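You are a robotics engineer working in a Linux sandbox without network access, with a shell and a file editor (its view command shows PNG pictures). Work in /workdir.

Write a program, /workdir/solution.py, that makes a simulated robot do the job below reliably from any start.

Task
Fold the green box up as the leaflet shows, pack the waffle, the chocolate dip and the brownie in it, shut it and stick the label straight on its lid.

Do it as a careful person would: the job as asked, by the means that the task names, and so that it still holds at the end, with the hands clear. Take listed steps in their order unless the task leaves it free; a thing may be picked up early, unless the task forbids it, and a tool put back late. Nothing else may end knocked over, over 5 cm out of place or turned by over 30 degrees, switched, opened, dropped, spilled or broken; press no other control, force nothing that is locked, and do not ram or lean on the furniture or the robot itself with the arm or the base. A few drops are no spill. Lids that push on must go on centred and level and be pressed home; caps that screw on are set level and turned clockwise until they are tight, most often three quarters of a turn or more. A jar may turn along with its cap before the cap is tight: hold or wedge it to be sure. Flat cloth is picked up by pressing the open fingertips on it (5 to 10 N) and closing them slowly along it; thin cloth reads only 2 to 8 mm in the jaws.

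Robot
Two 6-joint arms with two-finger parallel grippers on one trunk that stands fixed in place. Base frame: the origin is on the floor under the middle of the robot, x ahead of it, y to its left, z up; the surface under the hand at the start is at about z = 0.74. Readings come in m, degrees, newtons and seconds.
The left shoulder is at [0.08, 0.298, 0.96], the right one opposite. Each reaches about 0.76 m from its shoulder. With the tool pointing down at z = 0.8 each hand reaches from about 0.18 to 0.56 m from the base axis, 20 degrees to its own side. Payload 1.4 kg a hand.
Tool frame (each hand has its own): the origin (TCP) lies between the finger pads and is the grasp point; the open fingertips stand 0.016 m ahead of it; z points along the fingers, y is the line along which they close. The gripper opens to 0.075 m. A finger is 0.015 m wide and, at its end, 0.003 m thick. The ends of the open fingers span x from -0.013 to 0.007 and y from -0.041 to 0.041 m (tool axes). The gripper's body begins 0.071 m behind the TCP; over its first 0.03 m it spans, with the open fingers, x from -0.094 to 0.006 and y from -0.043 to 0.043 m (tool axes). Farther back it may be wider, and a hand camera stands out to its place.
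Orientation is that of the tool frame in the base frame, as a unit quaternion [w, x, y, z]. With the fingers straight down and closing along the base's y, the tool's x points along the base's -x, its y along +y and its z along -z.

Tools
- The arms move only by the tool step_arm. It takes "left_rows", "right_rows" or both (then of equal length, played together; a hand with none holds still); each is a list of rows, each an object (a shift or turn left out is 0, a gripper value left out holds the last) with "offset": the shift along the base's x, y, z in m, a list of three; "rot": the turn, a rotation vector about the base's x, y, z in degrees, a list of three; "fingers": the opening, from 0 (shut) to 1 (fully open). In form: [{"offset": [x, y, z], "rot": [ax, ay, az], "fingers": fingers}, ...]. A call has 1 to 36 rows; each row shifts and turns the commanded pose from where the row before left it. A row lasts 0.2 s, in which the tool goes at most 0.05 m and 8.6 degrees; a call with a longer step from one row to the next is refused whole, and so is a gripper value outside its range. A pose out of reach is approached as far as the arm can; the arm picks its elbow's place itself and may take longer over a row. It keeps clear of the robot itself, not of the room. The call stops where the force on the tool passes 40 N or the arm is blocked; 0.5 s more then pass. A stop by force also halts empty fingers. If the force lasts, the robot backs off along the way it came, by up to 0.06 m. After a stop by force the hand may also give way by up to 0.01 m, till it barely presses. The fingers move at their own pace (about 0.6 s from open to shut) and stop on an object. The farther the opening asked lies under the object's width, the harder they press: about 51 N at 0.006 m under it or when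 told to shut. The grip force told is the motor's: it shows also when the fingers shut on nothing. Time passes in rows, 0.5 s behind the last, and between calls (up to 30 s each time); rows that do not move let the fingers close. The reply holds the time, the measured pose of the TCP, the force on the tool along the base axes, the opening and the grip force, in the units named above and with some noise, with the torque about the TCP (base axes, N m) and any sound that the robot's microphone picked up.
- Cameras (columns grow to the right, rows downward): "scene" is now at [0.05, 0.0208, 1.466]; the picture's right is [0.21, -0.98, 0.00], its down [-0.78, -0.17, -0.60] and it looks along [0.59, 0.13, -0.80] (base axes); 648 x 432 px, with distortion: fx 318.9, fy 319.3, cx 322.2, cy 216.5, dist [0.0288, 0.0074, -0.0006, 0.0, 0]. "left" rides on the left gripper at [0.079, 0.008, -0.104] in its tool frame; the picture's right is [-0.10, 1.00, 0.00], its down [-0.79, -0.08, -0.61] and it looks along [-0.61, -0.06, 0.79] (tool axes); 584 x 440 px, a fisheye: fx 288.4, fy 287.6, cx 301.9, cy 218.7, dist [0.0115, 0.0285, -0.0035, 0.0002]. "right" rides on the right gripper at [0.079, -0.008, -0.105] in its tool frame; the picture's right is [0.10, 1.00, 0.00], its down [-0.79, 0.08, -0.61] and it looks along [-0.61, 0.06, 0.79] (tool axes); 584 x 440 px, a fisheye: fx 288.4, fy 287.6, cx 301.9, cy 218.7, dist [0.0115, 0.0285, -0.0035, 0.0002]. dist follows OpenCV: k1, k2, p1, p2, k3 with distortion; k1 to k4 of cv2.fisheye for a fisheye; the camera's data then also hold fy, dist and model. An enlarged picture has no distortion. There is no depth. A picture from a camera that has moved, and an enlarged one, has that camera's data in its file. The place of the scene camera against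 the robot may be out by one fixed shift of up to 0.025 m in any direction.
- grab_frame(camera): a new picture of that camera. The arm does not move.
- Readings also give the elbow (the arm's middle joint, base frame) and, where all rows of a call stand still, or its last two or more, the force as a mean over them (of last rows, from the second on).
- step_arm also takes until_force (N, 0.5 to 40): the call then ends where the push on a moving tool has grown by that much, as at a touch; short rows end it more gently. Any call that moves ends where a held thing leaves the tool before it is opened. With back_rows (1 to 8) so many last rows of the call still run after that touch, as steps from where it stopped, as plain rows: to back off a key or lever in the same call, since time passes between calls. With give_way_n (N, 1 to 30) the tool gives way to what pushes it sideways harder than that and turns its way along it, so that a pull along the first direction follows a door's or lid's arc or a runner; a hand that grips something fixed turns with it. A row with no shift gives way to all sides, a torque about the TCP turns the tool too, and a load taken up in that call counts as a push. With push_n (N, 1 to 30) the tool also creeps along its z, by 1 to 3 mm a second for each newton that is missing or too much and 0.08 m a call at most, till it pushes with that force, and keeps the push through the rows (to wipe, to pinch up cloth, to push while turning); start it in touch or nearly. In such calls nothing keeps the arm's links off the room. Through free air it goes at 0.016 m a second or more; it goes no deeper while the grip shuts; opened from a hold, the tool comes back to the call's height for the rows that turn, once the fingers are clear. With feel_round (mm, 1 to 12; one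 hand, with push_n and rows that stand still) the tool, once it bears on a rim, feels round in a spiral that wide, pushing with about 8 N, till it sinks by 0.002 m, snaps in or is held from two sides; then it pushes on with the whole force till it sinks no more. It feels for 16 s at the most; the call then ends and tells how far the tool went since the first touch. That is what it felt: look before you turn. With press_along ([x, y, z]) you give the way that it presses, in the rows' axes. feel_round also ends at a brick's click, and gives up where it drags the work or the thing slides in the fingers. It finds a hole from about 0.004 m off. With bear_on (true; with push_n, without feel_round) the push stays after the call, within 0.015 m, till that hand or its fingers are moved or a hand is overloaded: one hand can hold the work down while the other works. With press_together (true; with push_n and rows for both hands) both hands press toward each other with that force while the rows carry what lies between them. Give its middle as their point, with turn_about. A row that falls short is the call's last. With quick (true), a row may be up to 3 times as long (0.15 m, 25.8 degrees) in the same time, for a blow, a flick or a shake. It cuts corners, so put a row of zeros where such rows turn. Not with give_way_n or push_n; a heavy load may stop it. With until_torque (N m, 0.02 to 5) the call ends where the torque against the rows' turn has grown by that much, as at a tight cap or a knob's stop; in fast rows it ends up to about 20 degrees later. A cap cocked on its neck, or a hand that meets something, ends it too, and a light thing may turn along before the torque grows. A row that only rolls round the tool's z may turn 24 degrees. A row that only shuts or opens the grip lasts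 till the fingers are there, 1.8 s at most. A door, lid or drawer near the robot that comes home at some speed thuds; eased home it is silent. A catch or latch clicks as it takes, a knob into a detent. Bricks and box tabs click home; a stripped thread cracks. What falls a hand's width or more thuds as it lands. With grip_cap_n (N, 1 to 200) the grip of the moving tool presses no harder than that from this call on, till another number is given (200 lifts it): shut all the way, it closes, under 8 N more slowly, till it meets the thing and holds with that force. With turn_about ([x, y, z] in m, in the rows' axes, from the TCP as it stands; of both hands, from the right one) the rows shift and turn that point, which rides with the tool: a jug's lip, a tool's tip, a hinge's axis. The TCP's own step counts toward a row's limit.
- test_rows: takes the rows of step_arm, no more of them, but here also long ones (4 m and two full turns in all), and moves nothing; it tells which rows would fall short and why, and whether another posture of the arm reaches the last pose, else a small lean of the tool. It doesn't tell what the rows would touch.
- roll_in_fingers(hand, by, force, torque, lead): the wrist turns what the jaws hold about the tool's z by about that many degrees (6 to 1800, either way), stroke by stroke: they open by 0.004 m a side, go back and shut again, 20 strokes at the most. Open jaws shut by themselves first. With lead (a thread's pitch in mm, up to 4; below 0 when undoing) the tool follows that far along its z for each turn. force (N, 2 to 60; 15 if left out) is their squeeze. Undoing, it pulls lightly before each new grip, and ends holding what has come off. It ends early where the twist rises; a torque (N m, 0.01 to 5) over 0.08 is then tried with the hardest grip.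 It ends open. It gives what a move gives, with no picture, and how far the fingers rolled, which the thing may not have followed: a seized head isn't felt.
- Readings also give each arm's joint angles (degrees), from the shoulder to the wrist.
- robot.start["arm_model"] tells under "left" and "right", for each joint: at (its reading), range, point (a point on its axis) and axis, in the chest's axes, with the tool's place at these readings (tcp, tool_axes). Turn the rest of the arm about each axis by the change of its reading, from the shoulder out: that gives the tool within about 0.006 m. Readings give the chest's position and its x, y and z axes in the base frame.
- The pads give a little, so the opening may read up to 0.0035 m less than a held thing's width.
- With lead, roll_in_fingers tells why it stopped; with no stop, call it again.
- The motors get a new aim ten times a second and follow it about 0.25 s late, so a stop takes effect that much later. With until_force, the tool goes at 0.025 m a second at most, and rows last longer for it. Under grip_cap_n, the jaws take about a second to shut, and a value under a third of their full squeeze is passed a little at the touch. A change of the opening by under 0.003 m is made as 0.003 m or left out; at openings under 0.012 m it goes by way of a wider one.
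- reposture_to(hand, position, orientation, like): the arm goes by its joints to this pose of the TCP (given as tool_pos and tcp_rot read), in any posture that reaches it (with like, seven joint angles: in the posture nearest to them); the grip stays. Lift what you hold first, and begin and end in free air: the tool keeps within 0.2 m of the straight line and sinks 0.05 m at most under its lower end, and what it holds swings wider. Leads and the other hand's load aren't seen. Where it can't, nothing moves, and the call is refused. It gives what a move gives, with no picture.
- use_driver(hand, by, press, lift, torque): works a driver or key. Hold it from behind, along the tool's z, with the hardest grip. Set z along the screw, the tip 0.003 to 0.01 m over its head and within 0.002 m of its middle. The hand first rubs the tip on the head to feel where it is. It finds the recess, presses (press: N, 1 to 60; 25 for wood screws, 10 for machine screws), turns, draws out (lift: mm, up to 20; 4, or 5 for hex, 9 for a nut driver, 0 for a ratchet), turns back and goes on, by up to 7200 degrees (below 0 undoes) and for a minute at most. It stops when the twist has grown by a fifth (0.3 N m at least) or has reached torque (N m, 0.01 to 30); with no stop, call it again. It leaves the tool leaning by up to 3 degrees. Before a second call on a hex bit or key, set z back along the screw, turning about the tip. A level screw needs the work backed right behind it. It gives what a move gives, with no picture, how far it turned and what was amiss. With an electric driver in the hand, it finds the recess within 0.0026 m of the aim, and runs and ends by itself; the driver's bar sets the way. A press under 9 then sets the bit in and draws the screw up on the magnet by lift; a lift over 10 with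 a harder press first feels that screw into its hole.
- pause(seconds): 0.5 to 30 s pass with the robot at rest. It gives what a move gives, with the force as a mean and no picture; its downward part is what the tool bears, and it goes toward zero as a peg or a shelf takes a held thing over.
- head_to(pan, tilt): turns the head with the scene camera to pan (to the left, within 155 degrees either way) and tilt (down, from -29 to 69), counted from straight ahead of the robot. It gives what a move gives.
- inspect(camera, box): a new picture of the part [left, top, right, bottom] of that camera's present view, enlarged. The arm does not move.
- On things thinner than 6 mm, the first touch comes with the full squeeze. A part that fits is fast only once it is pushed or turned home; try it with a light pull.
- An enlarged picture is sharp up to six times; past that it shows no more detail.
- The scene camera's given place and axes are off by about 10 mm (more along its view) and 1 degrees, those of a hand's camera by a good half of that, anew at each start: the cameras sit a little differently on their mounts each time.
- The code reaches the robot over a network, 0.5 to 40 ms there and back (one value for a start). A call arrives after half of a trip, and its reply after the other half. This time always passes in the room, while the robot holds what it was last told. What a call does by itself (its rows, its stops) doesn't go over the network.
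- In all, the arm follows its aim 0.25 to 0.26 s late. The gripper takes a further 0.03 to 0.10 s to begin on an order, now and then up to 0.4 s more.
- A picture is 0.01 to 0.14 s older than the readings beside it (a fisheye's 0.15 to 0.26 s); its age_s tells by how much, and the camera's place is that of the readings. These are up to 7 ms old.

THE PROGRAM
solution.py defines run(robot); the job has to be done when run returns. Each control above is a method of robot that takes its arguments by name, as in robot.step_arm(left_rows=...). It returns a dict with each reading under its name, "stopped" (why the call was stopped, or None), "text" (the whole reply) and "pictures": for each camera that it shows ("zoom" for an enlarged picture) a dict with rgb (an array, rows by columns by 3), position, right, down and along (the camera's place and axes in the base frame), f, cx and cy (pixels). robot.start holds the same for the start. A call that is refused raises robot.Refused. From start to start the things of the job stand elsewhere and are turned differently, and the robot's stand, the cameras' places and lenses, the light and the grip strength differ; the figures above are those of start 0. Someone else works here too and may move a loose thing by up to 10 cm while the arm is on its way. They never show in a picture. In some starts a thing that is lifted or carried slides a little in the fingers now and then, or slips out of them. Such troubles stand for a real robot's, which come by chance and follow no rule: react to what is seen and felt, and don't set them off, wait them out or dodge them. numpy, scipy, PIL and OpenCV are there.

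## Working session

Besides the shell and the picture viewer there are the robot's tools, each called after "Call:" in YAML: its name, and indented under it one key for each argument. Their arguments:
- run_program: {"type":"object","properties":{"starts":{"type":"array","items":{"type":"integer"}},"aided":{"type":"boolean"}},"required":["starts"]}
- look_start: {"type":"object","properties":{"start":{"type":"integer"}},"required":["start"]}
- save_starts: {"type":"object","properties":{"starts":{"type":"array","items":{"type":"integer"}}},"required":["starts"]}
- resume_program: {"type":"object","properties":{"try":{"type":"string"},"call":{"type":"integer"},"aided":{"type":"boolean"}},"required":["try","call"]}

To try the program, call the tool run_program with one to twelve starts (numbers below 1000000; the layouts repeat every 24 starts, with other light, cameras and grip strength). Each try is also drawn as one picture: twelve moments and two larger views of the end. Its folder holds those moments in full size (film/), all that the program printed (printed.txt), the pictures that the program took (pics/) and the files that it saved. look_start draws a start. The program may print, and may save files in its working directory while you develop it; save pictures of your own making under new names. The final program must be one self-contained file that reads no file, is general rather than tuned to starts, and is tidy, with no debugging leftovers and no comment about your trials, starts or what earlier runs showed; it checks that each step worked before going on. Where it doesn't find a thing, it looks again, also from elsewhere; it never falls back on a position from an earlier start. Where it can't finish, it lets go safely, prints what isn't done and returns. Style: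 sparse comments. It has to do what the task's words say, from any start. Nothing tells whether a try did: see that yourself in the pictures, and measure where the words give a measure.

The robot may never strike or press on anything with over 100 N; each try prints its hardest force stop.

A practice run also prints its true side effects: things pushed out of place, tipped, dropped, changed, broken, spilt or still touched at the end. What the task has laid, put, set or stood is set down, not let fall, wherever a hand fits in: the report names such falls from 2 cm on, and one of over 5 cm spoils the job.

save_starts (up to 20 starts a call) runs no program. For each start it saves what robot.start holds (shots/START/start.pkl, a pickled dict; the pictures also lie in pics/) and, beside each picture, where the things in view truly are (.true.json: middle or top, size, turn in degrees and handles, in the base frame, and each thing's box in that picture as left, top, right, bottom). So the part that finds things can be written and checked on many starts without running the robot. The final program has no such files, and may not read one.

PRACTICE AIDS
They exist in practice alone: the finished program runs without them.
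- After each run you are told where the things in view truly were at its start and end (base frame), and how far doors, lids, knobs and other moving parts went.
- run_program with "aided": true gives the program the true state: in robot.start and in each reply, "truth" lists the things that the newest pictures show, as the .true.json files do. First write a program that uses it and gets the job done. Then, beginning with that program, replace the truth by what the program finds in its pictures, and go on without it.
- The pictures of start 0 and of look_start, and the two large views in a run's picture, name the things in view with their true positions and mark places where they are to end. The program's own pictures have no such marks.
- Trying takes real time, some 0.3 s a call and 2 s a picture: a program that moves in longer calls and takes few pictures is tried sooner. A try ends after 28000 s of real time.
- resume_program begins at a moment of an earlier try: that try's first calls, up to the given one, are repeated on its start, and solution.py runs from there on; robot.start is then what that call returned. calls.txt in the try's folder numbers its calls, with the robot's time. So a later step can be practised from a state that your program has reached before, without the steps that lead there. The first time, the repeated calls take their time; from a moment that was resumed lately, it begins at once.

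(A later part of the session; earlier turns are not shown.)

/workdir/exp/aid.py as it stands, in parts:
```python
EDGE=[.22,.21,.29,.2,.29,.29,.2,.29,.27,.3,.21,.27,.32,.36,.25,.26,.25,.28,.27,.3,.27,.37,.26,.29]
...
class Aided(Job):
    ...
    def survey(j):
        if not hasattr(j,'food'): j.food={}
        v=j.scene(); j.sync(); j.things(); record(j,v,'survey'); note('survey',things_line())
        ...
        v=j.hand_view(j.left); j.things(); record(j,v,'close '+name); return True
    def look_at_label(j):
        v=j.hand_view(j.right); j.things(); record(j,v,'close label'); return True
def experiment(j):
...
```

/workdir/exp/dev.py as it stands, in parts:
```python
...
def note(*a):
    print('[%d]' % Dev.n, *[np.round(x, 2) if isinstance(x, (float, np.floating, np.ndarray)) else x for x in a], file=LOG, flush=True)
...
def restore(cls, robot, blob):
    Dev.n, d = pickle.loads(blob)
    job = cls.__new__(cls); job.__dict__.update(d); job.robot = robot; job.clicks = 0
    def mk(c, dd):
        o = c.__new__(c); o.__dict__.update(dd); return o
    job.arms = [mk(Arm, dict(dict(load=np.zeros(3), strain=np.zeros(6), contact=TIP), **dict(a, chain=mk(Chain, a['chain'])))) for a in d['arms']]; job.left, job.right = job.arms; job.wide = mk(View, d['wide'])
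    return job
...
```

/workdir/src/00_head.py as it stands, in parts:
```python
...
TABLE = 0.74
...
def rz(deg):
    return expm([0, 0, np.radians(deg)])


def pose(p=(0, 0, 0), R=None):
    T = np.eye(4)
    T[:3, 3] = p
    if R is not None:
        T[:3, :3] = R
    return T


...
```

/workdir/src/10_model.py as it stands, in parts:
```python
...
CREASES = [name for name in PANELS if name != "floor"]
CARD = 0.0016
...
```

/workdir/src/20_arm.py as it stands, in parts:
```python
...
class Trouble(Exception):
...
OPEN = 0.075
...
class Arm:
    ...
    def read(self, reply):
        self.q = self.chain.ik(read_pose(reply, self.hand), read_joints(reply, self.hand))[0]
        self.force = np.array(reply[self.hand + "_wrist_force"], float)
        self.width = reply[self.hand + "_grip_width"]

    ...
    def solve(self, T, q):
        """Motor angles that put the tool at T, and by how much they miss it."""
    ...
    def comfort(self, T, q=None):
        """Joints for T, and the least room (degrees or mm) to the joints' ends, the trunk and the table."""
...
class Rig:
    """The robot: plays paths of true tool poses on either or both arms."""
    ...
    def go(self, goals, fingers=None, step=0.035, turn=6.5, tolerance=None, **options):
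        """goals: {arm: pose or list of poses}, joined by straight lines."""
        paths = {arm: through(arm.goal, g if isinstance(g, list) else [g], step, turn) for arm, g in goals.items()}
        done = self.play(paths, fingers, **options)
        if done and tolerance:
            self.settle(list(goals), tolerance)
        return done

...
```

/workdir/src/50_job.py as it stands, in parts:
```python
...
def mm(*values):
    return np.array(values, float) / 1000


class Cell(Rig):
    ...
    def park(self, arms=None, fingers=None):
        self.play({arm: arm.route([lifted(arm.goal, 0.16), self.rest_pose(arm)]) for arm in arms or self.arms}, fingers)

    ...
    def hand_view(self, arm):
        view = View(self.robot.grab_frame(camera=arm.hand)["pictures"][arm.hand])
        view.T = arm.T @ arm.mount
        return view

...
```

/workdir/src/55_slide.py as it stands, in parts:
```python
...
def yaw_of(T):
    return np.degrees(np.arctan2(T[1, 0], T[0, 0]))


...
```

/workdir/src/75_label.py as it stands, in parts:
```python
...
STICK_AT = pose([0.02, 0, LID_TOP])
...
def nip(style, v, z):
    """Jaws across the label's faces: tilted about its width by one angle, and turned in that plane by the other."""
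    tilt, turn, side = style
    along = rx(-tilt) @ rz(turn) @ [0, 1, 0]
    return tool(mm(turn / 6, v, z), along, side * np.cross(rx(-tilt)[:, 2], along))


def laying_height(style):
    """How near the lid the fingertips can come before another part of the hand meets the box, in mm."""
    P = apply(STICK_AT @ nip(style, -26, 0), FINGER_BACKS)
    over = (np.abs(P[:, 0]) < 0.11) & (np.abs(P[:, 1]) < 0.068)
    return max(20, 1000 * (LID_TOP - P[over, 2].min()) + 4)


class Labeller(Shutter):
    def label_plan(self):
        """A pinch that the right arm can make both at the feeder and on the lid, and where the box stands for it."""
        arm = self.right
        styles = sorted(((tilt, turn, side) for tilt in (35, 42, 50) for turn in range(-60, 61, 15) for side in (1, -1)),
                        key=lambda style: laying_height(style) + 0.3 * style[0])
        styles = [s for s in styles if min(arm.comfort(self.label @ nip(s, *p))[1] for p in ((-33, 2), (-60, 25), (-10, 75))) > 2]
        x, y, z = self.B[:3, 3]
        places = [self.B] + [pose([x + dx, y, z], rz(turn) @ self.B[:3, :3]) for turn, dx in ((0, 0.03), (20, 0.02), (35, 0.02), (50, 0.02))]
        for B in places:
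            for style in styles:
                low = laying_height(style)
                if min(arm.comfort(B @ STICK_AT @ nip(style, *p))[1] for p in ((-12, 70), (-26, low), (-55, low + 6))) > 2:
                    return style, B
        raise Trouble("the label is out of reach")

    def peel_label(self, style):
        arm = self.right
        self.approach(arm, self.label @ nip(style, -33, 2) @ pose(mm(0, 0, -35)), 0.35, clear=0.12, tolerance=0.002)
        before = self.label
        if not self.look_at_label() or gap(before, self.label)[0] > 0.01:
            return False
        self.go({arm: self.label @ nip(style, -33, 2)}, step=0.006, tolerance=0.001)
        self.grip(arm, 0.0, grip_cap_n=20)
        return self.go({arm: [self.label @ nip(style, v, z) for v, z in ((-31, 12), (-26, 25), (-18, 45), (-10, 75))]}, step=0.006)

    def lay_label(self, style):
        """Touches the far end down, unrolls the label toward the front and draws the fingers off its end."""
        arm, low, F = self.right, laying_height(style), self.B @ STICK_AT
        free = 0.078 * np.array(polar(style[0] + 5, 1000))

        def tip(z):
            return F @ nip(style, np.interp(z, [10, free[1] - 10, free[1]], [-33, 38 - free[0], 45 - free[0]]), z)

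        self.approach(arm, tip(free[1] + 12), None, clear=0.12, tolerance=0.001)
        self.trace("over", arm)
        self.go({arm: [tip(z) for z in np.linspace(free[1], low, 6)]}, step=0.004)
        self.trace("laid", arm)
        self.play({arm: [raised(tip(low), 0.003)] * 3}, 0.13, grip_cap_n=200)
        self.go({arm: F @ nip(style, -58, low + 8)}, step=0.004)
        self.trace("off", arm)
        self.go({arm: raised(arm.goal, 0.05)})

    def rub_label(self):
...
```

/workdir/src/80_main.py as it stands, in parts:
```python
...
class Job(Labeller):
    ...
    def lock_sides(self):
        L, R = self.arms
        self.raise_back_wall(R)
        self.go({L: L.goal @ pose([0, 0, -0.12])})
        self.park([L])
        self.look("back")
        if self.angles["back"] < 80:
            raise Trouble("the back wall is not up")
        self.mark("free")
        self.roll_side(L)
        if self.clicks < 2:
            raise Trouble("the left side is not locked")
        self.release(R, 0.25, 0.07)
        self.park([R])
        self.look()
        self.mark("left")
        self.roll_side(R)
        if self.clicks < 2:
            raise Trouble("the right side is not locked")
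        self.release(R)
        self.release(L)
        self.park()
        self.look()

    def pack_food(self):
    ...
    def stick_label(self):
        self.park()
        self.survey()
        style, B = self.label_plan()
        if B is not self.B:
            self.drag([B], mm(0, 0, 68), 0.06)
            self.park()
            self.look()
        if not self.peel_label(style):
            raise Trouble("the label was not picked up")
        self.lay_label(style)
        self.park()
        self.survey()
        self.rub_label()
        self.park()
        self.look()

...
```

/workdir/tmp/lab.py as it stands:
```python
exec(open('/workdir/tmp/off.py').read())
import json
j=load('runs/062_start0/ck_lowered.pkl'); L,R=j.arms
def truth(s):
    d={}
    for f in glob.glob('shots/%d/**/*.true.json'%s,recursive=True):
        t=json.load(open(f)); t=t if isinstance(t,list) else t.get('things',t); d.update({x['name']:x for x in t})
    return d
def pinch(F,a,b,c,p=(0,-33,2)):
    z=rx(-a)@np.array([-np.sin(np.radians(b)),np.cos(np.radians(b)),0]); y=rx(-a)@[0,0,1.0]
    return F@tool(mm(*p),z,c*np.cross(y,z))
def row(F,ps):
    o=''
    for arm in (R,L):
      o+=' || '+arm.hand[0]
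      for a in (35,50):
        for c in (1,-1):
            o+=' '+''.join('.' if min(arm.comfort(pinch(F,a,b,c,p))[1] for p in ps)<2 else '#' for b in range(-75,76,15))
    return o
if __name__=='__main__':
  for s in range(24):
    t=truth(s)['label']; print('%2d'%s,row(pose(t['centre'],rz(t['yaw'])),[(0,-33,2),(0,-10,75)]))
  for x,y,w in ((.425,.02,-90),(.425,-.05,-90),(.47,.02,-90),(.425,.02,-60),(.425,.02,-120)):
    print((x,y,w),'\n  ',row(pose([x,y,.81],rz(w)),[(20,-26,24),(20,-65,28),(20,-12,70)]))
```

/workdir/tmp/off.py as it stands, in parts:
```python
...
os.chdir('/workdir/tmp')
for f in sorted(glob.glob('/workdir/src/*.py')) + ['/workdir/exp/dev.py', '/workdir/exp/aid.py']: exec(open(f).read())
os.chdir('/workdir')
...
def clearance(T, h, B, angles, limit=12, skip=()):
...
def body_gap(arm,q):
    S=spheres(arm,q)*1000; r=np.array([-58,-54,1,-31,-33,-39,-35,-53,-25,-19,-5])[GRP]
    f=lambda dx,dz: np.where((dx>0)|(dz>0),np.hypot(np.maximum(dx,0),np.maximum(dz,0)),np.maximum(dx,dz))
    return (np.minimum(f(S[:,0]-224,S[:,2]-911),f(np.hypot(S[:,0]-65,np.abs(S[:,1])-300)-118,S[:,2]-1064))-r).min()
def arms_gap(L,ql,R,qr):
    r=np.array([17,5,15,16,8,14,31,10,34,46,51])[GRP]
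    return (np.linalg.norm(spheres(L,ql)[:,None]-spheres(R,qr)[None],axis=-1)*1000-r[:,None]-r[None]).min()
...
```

```bash
cd /workdir && cat > tmp/t5.py <<'E'
exec(open('/workdir/tmp/plan.py').read().split("for s in (map")[0])
arm=j.right
for s in (3,6,16,8):
    t=truth(s); P=lambda k,z=TABLE: pose([*t[k]['centre'][:2],z],rz(t[k]['yaw']))
    j.label=P('label',0.815); print(s,np.round(j.label[:2,3],2).tolist(),round(yaw_of(j.label)))
    for st in ((tilt, turn, side) for tilt in (35, 42, 50) for turn in range(-75, 76, 15) for side in (1, -1)):
        c=min(arm.comfort(j.label @ nip(st, *p))[1] for p in ((-33, 2), (-60, 25), (-10, 75)))
        if c>2:
            low=laying_height(st); ok=[]
            for x,y,turn in ((.425,.02,0),(.47,.02,0),(.52,.02,0),(.425,.1,0),(.5,.1,0),(.47,-.06,0),(.45,.02,20),(.45,.02,40),(.45,.02,60)):
                B=pose([x,y,TABLE+CARD],rz(turn-90))
                ok.append(round(min(arm.comfort(B @ STICK_AT @ nip(st, *p))[1] for p in ((-12, 70), (-26, low), (-55, low + 6)))))
            print('  ',st,round(c),round(low),ok)
E
python3 tmp/t5.py
```

```text
3 [0.32, -0.38] -101
   (35, -60, -1) 6 51 [-99, -106, -103, -132, -110, -44, -56, 3, 17]
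   (42, -60, -1) 9 50 [-95, -101, -99, -128, -105, -44, -55, 5, 17]
   (42, -45, -1) 2 30 [-66, -60, -55, -88, -92, -24, 14, 18, 20]
   (50, -60, -1) 13 47 [-91, -96, -96, -124, -103, -45, -55, 8, 17]
   (50, -45, -1) 4 25 [-65, -60, -55, -85, -93, -24, 9, 21, 22]
6 [0.31, -0.2] -95
16 [0.31, -0.26] -103
   (42, -45, -1) 2 30 [-66, -60, -55, -88, -92, -24, 14, 18, 20]
   (50, -45, -1) 6 25 [-65, -60, -55, -85, -93, -24, 9, 21, 22]
8 [0.36, -0.46] -65
   (35, -15, 1) 3 20 [-46, -36, -27, -55, -41, -22, 8, 7, 14]
   (35, 0, 1) 18 20 [-24, -20, -15, -34, -21, 2, 6, 10, 25]
   (35, 15, 1) 20 20 [-13, 4, 8, -20, -12, -3, 5, 18, 28]
   (42, -15, 1) 6 20 [-52, -41, -31, -63, -47, -26, 6, 13, 19]
   (42, 0, 1) 22 20 [-30, -20, -20, -41, -27, 1, 11, 16, 31]
   (42, 15, 1) 27 20 [-20, 1, 5, -23, -20, 1, 10, 23, 33]
   (42, 30, 1) 2 20 [0, 7, 10, -18, 3, 0, 14, 30, 22]
   (50, -15, 1) 9 20 [-55, -45, -35, -68, -52, -27, 5, 21, 26]
   (50, 0, 1) 27 20 [-34, -24, -20, -47, -32, -14, 15, 23, 38]
   (50, 15, 1) 28 20 [-20, -15, 3, -29, -20, 7, 17, 31, 38]
   (50, 30, 1) 3 20 [2, 5, 8, -20, -13, 5, 20, 33, 28]
```

```bash
cd /workdir && cat > tmp/t5.py <<'E'
exec(open('/workdir/tmp/plan.py').read().split("for s in (map")[0])
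for s in (6,16,3):
  for arm in j.arms:
    t=truth(s); P=lambda k,z=TABLE: pose([*t[k]['centre'][:2],z],rz(t[k]['yaw']))
    j.label=P('label',0.815); print(s,arm.hand,np.round(j.label[:2,3],2).tolist(),round(yaw_of(j.label)))
    for st in ((tilt, turn, side) for tilt in (35, 50, 60) for turn in range(-90, 91, 15) for side in (1, -1)):
        cs=[arm.comfort(j.label @ nip(st, *p))[1] for p in ((-33, 2), (-60, 25), (-10, 75))]
        if min(cs)>-4 and (s==6 or arm is j.left and min(cs)>2):
            low=laying_height(st); ok=[]
            for x,y,turn in ((.425,.02,0),(.47,.02,0),(.425,.1,0),(.47,-.06,0),(.45,.02,20),(.45,.02,40),(.45,.02,60)):
                B=pose([x,y,TABLE+CARD],rz(turn-90))
                ok.append(round(min(arm.comfort(B @ STICK_AT @ nip(st, *p))[1] for p in ((-12, 70), (-26, low), (-55, low + 6)))))
            print('  ',st,np.round(cs),round(low),ok)
E
python3 tmp/t5.py
```

```text
6 left [0.31, -0.2] -95
   (60, -60, 1) [ 3.  2. 33.] 20 [4, 14, -1, 25, 8, 16, 27]
   (60, -45, 1) [-2.  7. 46.] 20 [10, 19, 1, 33, 19, 30, 39]
   (60, -30, 1) [ 3. 21. 59.] 20 [20, 29, 8, 45, 35, 50, 41]
   (60, -15, 1) [ 1.  6. 31.] 20 [34, 42, 18, 46, 55, 39, -2]
6 right [0.31, -0.2] -95
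   (60, -45, -1) [23. -3. 12.] 20 [-66, -62, -87, -41, -26, 24, 21]
   (60, -30, -1) [13. -4. 30.] 20 [-24, -35, -50, 14, 28, 39, 17]
   (60, 0, -1) [-3. -2. 10.] 20 [49, 47, 30, 39, 40, 29, 5]
16 left [0.31, -0.26] -103
   (60, -75, 1) [ 9.  6. 38.] 20 [3, 14, 0, 21, 3, 7, 14]
   (60, -60, 1) [17.  9. 52.] 20 [4, 14, -1, 25, 8, 16, 27]
   (60, -45, 1) [ 7.  8. 58.] 20 [10, 19, 1, 33, 19, 30, 39]
   (60, -30, 1) [ 5.  5. 37.] 20 [20, 29, 8, 45, 35, 50, 41]
16 right [0.31, -0.26] -103
3 left [0.32, -0.38] -101
   (60, -75, 1) [ 9.  5. 43.] 20 [3, 14, 0, 21, 3, 7, 14]
   (60, -60, 1) [16. 12. 30.] 20 [4, 14, -1, 25, 8, 16, 27]
3 right [0.32, -0.38] -101
```

```bash
cd /workdir && python3 - <<'E'
p='src/75_label.py'; s=open(p).read()
old=s[s.index("    def label_plan"):s.index("    def peel_label")]
new='''    def label_plan(self):
        """An arm, and a pinch that it can make both at the feeder and on the lid."""
        def room(arm, style):
            low, take = laying_height(style), self.label @ nip(style, -33, 2)
            poses = [take, take @ pose(mm(0, 0, -30)), self.label @ nip(style, -10, 75)]
            poses += [self.B @ STICK_AT @ nip(style, *p) for p in ((-12, 70), (-26, low), (-55, low + 8))]
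            least = 12
            for T in poses:
                least = min(least, arm.comfort(T)[1])
                if least < -4:
                    return -1000
            return least - 0.6 * low - 0.7 * abs(style[0] - 38)

        styles = [(tilt, turn, side) for tilt in (35, 42, 50, 60) for turn in range(-75, 61, 15) for side in (1, -1)]
        rating, arm, style = max(((room(arm, style), arm, style) for arm in self.arms for style in styles), key=lambda r: r[0])
        if rating < -500:
            raise Trouble("the label is out of reach")
        return arm, style

'''
s=s.replace(old,new)
s=s.replace('''    def peel_label(self, style):
        arm = self.right
''','''    def peel_label(self, arm, style):
''').replace('''pose(mm(0, 0, -35)), 0.35, clear=0.12, tolerance=0.002)''','''pose(mm(0, 0, -30)), 0.35, clear=0.12, tolerance=0.003)''').replace("self.look_at_label()","self.look_at_label(arm)")
s=s.replace('''    def lay_label(self, style):''','''    def lay_label(self, arm, style):''').replace("arm, low, F = self.right, laying_height(style), self.B @ STICK_AT","low, F = laying_height(style), self.B @ STICK_AT")
open(p,'w').write(s)
p='src/80_main.py'; s=open(p).read()
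old=s[s.index("        style, B = self.label_plan()"):s.index("        self.park()\n        self.survey()\n        self.rub_label()")]
new='''        arm, style = self.label_plan()
        note("label plan", arm.hand, style)
        if not self.peel_label(arm, style):
            raise Trouble("the label was not picked up")
        self.lay_label(arm, style)
'''
s=s.replace(old,new); open(p,'w').write(s)
p='exp/aid.py'; s=open(p).read()
s=s.replace("def look_at_label(j):\n        v=j.hand_view(j.right)","def look_at_label(j,arm):\n        v=j.hand_view(arm)"); open(p,'w').write(s)
E
cat > tmp/t4.py <<'E'
exec(open('/workdir/tmp/plan.py').read().split("for s in (map")[0])
for s in range(24):
    t=truth(s); P=lambda k,z=TABLE: pose([*t[k]['centre'][:2],z],rz(t[k]['yaw']))
    j.B=pose([max(.425,EDGE[s]+.07),.02,TABLE+CARD],rz(-90)); j.label=P('label',0.815); t0=time.time()
    try: a,st=j.label_plan(); print(s,a.hand[0],st,round(laying_height(st)),round(a.comfort(j.label@nip(st,-33,2))[1]),round(a.comfort(j.B@STICK_AT@nip(st,-26,20))[1]),'%.1fs'%(time.time()-t0),end=' | ')
    except Trouble as e: print(s,e)
E
python3 tmp/t4.py
```

```text
0 l (42, -30, 1) 20 19 12 2.0s | 1 l (35, -15, 1) 20 32 20 2.4s | 2 r (35, -30, -1) 20 13 16 2.6s | 3 l (50, -75, 1) 20 2 7 1.9s | 4 r (35, -30, -1) 20 11 16 2.9s | 5 l (35, -15, 1) 20 38 20 2.6s | 6 l (50, -75, 1) 20 -3 7 1.3s | 7 r (35, -15, -1) 20 23 20 2.3s | 8 r (42, 30, 1) 20 11 5 2.5s | 9 r (42, -15, -1) 20 21 27 3.0s | 10 r (35, -30, -1) 20 15 16 1.8s | 11 the label is out of reach
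12 r (35, -15, -1) 20 40 20 3.0s | 13 r (35, -30, -1) 20 8 16 2.1s | 14 r (42, 45, 1) 20 15 7 2.3s | 15 r (42, 45, 1) 20 15 7 2.4s | 16 r (42, -30, -1) 20 12 14 1.6s | 17 r (35, -15, -1) 20 20 20 2.8s | 18 r (35, -15, -1) 20 19 20 2.8s | 19 r (42, 15, -1) 20 15 25 2.8s | 20 r (35, -30, -1) 20 17 16 2.5s | 21 r (35, -15, -1) 20 17 21 3.1s | 22 r (42, 45, 1) 20 18 7 2.0s | 23 r (42, 45, 1) 20 18 7 2.0s | 
```

```bash
cd /workdir && cat > tmp/dry.py <<'E'
exec(open('/workdir/tmp/off.py').read())
def note(*a): pass
class Dry(Job):
    def trace(j,*a): pass
    def mark(j,*a): pass
    def send(j,commands,**o):
        for arm,c in commands.items():
            arm.told=c[-1][0]; arm.q=arm.aim.copy()
            if c[-1][1] is not None: arm.fingers=c[-1][1]; arm.width=c[-1][1]*OPEN
        j.rows+=len(c); return True
    def settle(j,*a,**k): pass
    def play(j,paths,fingers=None,loads={},**o):
        n=max(map(len,paths.values())); qs={a:a.aim for a in j.arms}
        for k in range(n):
            for a,p in paths.items():
                T=p[min(k,len(p)-1)]; q,c=a.comfort(T,qs[a]); qs[a]=q
                lim=np.degrees(np.minimum(q-a.chain.low,a.chain.high-q)); _,miss=a.solve(T,q)
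                if lim.min()<j.lim[0]: j.lim=(round(lim.min()),a.hand[0],int(lim.argmin()+1),round(miss*1000,1))
                j.body=min(j.body,round(body_gap(a,q)))
                if j.check and k%2==0:
                    for w in clearance(T,a.width/2,j.B,j.angles,3,j.check).split(', '):
                        if w: j.hits.add(a.hand[0]+':'+w.split(' ')[0])
            j.between=min(j.between,round(arms_gap(j.left,qs[j.left],j.right,qs[j.right])))
        return Rig.play(j,paths,fingers,loads,**o)
    def do(j,name,*args,check=None,**after):
        j.rows,j.lim,j.body,j.between,j.check,j.hits=0,(99,),99,99,check,set()
        try: getattr(j,name)(*args); e=''
        except Trouble as t: e=str(t)
        print('  %-20s rows %3d lim %s body %d arms %d %s %s'%(name,j.rows,j.lim,j.body,j.between,e,' '.join(sorted(j.hits)))); j.angles.update(after)
def fresh(x,y,ck='runs/069_start4/ck_arrange.pkl'):
    j=restore(Dry,None,open(ck,'rb').read()); j.B=pose([x,y,TABLE+CARD],rz(-90)); j.attempt=0; j.angles={n:0.0 for n in CREASES}
    j.rows,j.lim,j.body,j.between,j.check,j.hits=0,(99,),99,99,None,set(); j.park(); return j
ERECT=dict(front=90,back=90,**{k+s:v for s in 'LR' for k,v in dict(fear=90,bear=90,outer=90,top=80,inner=100).items()})
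def fold(j):
    L,R=j.arms
    j.do('hold',R,(-0.55,0,-1)); j.do('crease_back_ear',L,bearL=92); j.do('park',[L]); j.do('lift_front_ear',L,fearL=12); j.do('park',[L])
    j.do('lift_front_wall',L,front=24,fearL=29); j.do('park',[L]); j.do('flatten_front_ear',L,front=17,fearL=10); j.do('park',[L])
    j.do('overbend_front_wall',L,front=84,fearL=-37,fearR=-37); j.do('park',[L]); j.do('crease_front_ear',L,fearL=91,front=81); j.do('park',[L])
    j.do('lift_side',L,outerL=33,topL=17); j.do('park',[L]); j.do('let_go',R); j.do('park',[R]); j.do('hold',L,(0.3,0.65,-1),23,17)
    j.do('crease_back_ear',R,bearR=92); j.do('park',[R]); j.do('crease_front_ear',R,fearR=91,front=66); j.do('park',[R]); j.do('lift_side',R,outerR=33,topR=17); j.do('park',[R])
    j.do('right_front_wall',R,front=86); j.do('park',[R]); j.do('raise_back_wall',R,back=89); j.go({L: L.goal @ pose([0, 0, -0.12])}); j.do('park',[L],check=('x',)); j.do('roll_side',L)
    j.do('release',R,.25,.07); j.do('park',[R],check=('x',)); j.do('roll_side',R)
def lid(j):
    L,R=j.arms; j.angles.update(ERECT); X=('x',)
    j.do('hold_side',L); j.do('swing_wing',R,wingR=55); j.do('park',[R],check=X); j.do('squeeze_wing',R,wingR=88); j.do('park',[R],check=X); j.do('release',L); j.do('park',[L],check=X)
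    j.do('hold_side',R); j.do('swing_wing',L,wingL=55); j.do('park',[L],check=X); j.do('squeeze_wing',L,wingL=88); j.do('park',[L],check=X)
    j.do('swing_tuck',L,tuck=83); j.do('release',R); j.do('clasp_lid',R); j.do('park',[L],check=X); j.do('lower_lid',R,lid=90); j.do('park',[R],check=X); j.do('press_lid',R)
E
cat > tmp/t6.py <<'E'
exec(open('/workdir/tmp/dry.py').read())
for x in (.425,.455): print(x); lid(fresh(x,.02))
E
python3 tmp/t6.py | grep -v "park.*99 *$"
```

```text
0.425
  hold_side            rows  25 lim (8, 'l', 4, np.float64(0.0)) body 48 arms 99  
  swing_wing           rows  72 lim (8, 'r', 4, np.float64(0.0)) body 85 arms 41  
  squeeze_wing         rows  56 lim (8, 'r', 4, np.float64(0.0)) body 93 arms 99  
  release              rows   9 lim (36, 'l', 3, np.float64(0.0)) body 20 arms 99  
  hold_side            rows  26 lim (8, 'r', 4, np.float64(0.0)) body 47 arms 99  
  swing_wing           rows  73 lim (8, 'l', 4, np.float64(0.0)) body 75 arms 42  
  squeeze_wing         rows  57 lim (8, 'l', 4, np.float64(0.0)) body 98 arms 99  
  swing_tuck           rows  56 lim (3, 'l', 4, np.float64(0.0)) body 55 arms 88  
  release              rows   9 lim (44, 'r', 3, np.float64(0.0)) body 23 arms 87  
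  clasp_lid            rows  46 lim (1, 'l', 4, np.float64(0.5)) body 27 arms 62  
  lower_lid            rows  43 lim (18, 'r', 4, np.float64(0.0)) body 49 arms 99  
  press_lid            rows  35 lim (8, 'r', 4, np.float64(0.0)) body 63 arms 99  
0.455
  hold_side            rows  25 lim (8, 'l', 4, np.float64(0.0)) body 57 arms 99  
  swing_wing           rows  72 lim (8, 'r', 4, np.float64(0.0)) body 97 arms 44  
  squeeze_wing         rows  56 lim (8, 'r', 4, np.float64(0.0)) body 96 arms 99  
  release              rows   9 lim (41, 'l', 3, np.float64(0.0)) body 50 arms 99  
  hold_side            rows  26 lim (8, 'r', 4, np.float64(0.0)) body 55 arms 99  
  swing_wing           rows  73 lim (5, 'l', 4, np.float64(0.0)) body 93 arms 45  
  squeeze_wing         rows  57 lim (7, 'l', 4, np.float64(0.0)) body 99 arms 99  
  swing_tuck           rows  56 lim (1, 'l', 4, np.float64(0.0)) body 80 arms 90  
  release              rows   9 lim (48, 'r', 3, np.float64(0.0)) body 48 arms 89  
  clasp_lid            rows  49 lim (2, 'r', 4, np.float64(0.0)) body 50 arms 62  
  lower_lid            rows  43 lim (21, 'r', 4, np.float64(0.0)) body 49 arms 99  
  press_lid            rows  35 lim (8, 'r', 4, np.float64(0.0)) body 69 arms 99  
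```

```bash
cd /workdir && cat > tmp/t7.py <<'E'
exec(open('/workdir/tmp/dry.py').read())
for x,y in ((.422,.05),(.422,.15)): print(x,y); fold(fresh(x,y))
E
python3 tmp/t7.py | awk '!(/park/ && NF<10 && $(NF-2)>20 && $NF>20)' | grep -v "park.*body [2-9][0-9] arms [2-9][0-9] *$"
```

```text
0.422 0.05
  hold                 rows  30 lim (8, 'r', 4, np.float64(0.0)) body 73 arms 99  
  crease_back_ear      rows  71 lim (7, 'l', 4, np.float64(0.0)) body 96 arms 36  
  lift_front_ear       rows  48 lim (8, 'l', 4, np.float64(0.0)) body 60 arms 99  
  lift_front_wall      rows  60 lim (0, 'l', 4, np.float64(3.4)) body 41 arms 99  
  flatten_front_ear    rows  37 lim (8, 'l', 4, np.float64(0.0)) body 55 arms 99  
  overbend_front_wall  rows  70 lim (8, 'l', 4, np.float64(0.0)) body 6 arms 1  
  crease_front_ear     rows  59 lim (8, 'l', 4, np.float64(0.0)) body 26 arms 47  
  lift_side            rows  84 lim (8, 'l', 4, np.float64(0.0)) body 93 arms 65  
  let_go               rows   7 lim (36, 'r', 4, np.float64(0.0)) body 99 arms 99  
  hold                 rows  28 lim (8, 'l', 4, np.float64(0.0)) body 61 arms 99  
  crease_back_ear      rows  73 lim (8, 'r', 4, np.float64(0.0)) body 85 arms 5  
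  crease_front_ear     rows  61 lim (8, 'r', 4, np.float64(0.0)) body 38 arms 37  
  lift_side            rows  86 lim (8, 'r', 4, np.float64(0.0)) body 80 arms 37  
  right_front_wall     rows  35 lim (8, 'r', 4, np.float64(0.0)) body -2 arms 52  
  raise_back_wall      rows  53 lim (8, 'r', 4, np.float64(0.0)) body 81 arms 6  
  roll_side            rows 103 lim (8, 'l', 4, np.float64(0.0)) body 97 arms -9  
  release              rows   8 lim (48, 'r', 5, np.float64(0.0)) body 78 arms 33  
  roll_side            rows 105 lim (8, 'r', 4, np.float64(0.0)) body 81 arms 21  
0.422 0.15
  hold                 rows  30 lim (8, 'r', 4, np.float64(0.0)) body 99 arms 99  
  crease_back_ear      rows  69 lim (8, 'l', 4, np.float64(0.0)) body 99 arms 31  
  lift_front_ear       rows  46 lim (8, 'l', 4, np.float64(0.0)) body 64 arms 98  
  lift_front_wall      rows  27 lim (0, 'l', 4, np.float64(2.9)) body 40 arms 92 a place is out of the left arm's reach 
  flatten_front_ear    rows  35 lim (8, 'l', 4, np.float64(0.0)) body 54 arms 99  
  overbend_front_wall  rows  70 lim (8, 'l', 4, np.float64(0.0)) body 4 arms 1  
  crease_front_ear     rows  58 lim (8, 'l', 4, np.float64(0.0)) body 1 arms 47  
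  lift_side            rows  83 lim (8, 'l', 4, np.float64(0.0)) body 99 arms 64  
  let_go               rows   7 lim (22, 'r', 4, np.float64(0.0)) body 99 arms 99  
  hold                 rows  26 lim (8, 'l', 4, np.float64(0.0)) body 72 arms 99  
  crease_back_ear      rows  75 lim (8, 'r', 4, np.float64(0.0)) body 73 arms 2  
  crease_front_ear     rows  64 lim (0, 'r', 6, np.float64(3.8)) body 39 arms 37  
  lift_side            rows  88 lim (8, 'r', 4, np.float64(0.0)) body 72 arms 39  
  right_front_wall     rows  38 lim (8, 'r', 4, np.float64(0.0)) body -1 arms 53  
  raise_back_wall      rows  55 lim (8, 'r', 4, np.float64(0.0)) body 69 arms 10  
  park                 rows  10 lim (8, 'l', 4, np.float64(0.0)) body 55 arms 18  
  roll_side            rows 103 lim (8, 'l', 4, np.float64(0.0)) body 99 arms -2  
  release              rows   8 lim (46, 'r', 5, np.float64(0.0)) body 76 arms 41  
  roll_side            rows 107 lim (8, 'r', 4, np.float64(0.0)) body 68 arms 28  
```

```bash
cd /workdir && wc -l src/*.py exp/*.py tmp/*.py && cat build.sh last.sh
```

```text
   140 src/00_head.py
   142 src/10_model.py
   295 src/20_arm.py
   127 src/30_calib.py
   101 src/50_job.py
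    53 src/55_slide.py
   156 src/56_food.py
    67 src/57_layout.py
   230 src/60_fold.py
   116 src/70_lid.py
    78 src/75_label.py
   128 src/80_main.py
    55 exp/aid.py
    32 exp/calib.py
   104 exp/dev.py
    15 exp/e1.py
    17 exp/e10.py
    17 exp/e11.py
    27 exp/e12.py
    12 exp/e13.py
     4 exp/e14.py
     4 exp/e15.py
    18 exp/e2.py
    13 exp/e3.py
    26 exp/e4.py
    27 exp/e5.py
    34 exp/e6.py
    30 exp/e7.py
    28 exp/e8.py
    34 exp/e9.py
    22 exp/f1.py
    16 exp/f2.py
    12 exp/f3.py
    24 exp/g1.py
    12 exp/h1.py
     7 exp/h2.py
    15 exp/h3.py
     5 exp/h4.py
    19 exp/k1.py
    26 exp/k2.py
    12 exp/k3.py
    42 exp/m1.py
    17 exp/prim.py
     7 exp/r1.py
    38 tmp/cal1.py
    24 tmp/cal2.py
    31 tmp/cal3.py
    22 tmp/cal4.py
    47 tmp/dry.py
    17 tmp/geo.py
    24 tmp/lab.py
    21 tmp/lay.py
    11 tmp/lay2.py
    16 tmp/m2.py
    32 tmp/m3.py
    10 tmp/mv.py
    12 tmp/mv0.py
    70 tmp/off.py
    17 tmp/plan.py
    18 tmp/r1.py
    11 tmp/r2.py
    17 tmp/r3.py
     7 tmp/r4.py
     9 tmp/r5.py
    15 tmp/r6.py
    45 tmp/rect.py
    11 tmp/show.py
    19 tmp/stiff.py
    13 tmp/t1.py
    14 tmp/t2.py
    13 tmp/t3.py
     6 tmp/t4.py
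    13 tmp/t5.py
     2 tmp/t6.py
     2 tmp/t7.py
  2973 total
#!/bin/bash
# ./build.sh exp/x.py [checkpoint.pkl]
cd /workdir; (for f in src/*.py exp/dev.py $1; do cat $f; echo; echo; done
if [ -n "$2" ]; then python3 -c "
import base64,zlib,pickle,sys
b=open('$2','rb').read(); print('CK=%r'%base64.b64encode(zlib.compress(b)).decode()); print('resume at call',pickle.loads(b)[0],file=sys.stderr)"; fi) > solution.py; python3 -m py_compile solution.py && echo built
#!/bin/bash
cd /workdir; d=$(ls -td runs/*/ | head -1); echo $d; cut -c1-${1:-260} $d/log.txt; rm -f tmp/sheet*.jpg; cp $d/sheet*.jpg tmp/ 2>/dev/null
```

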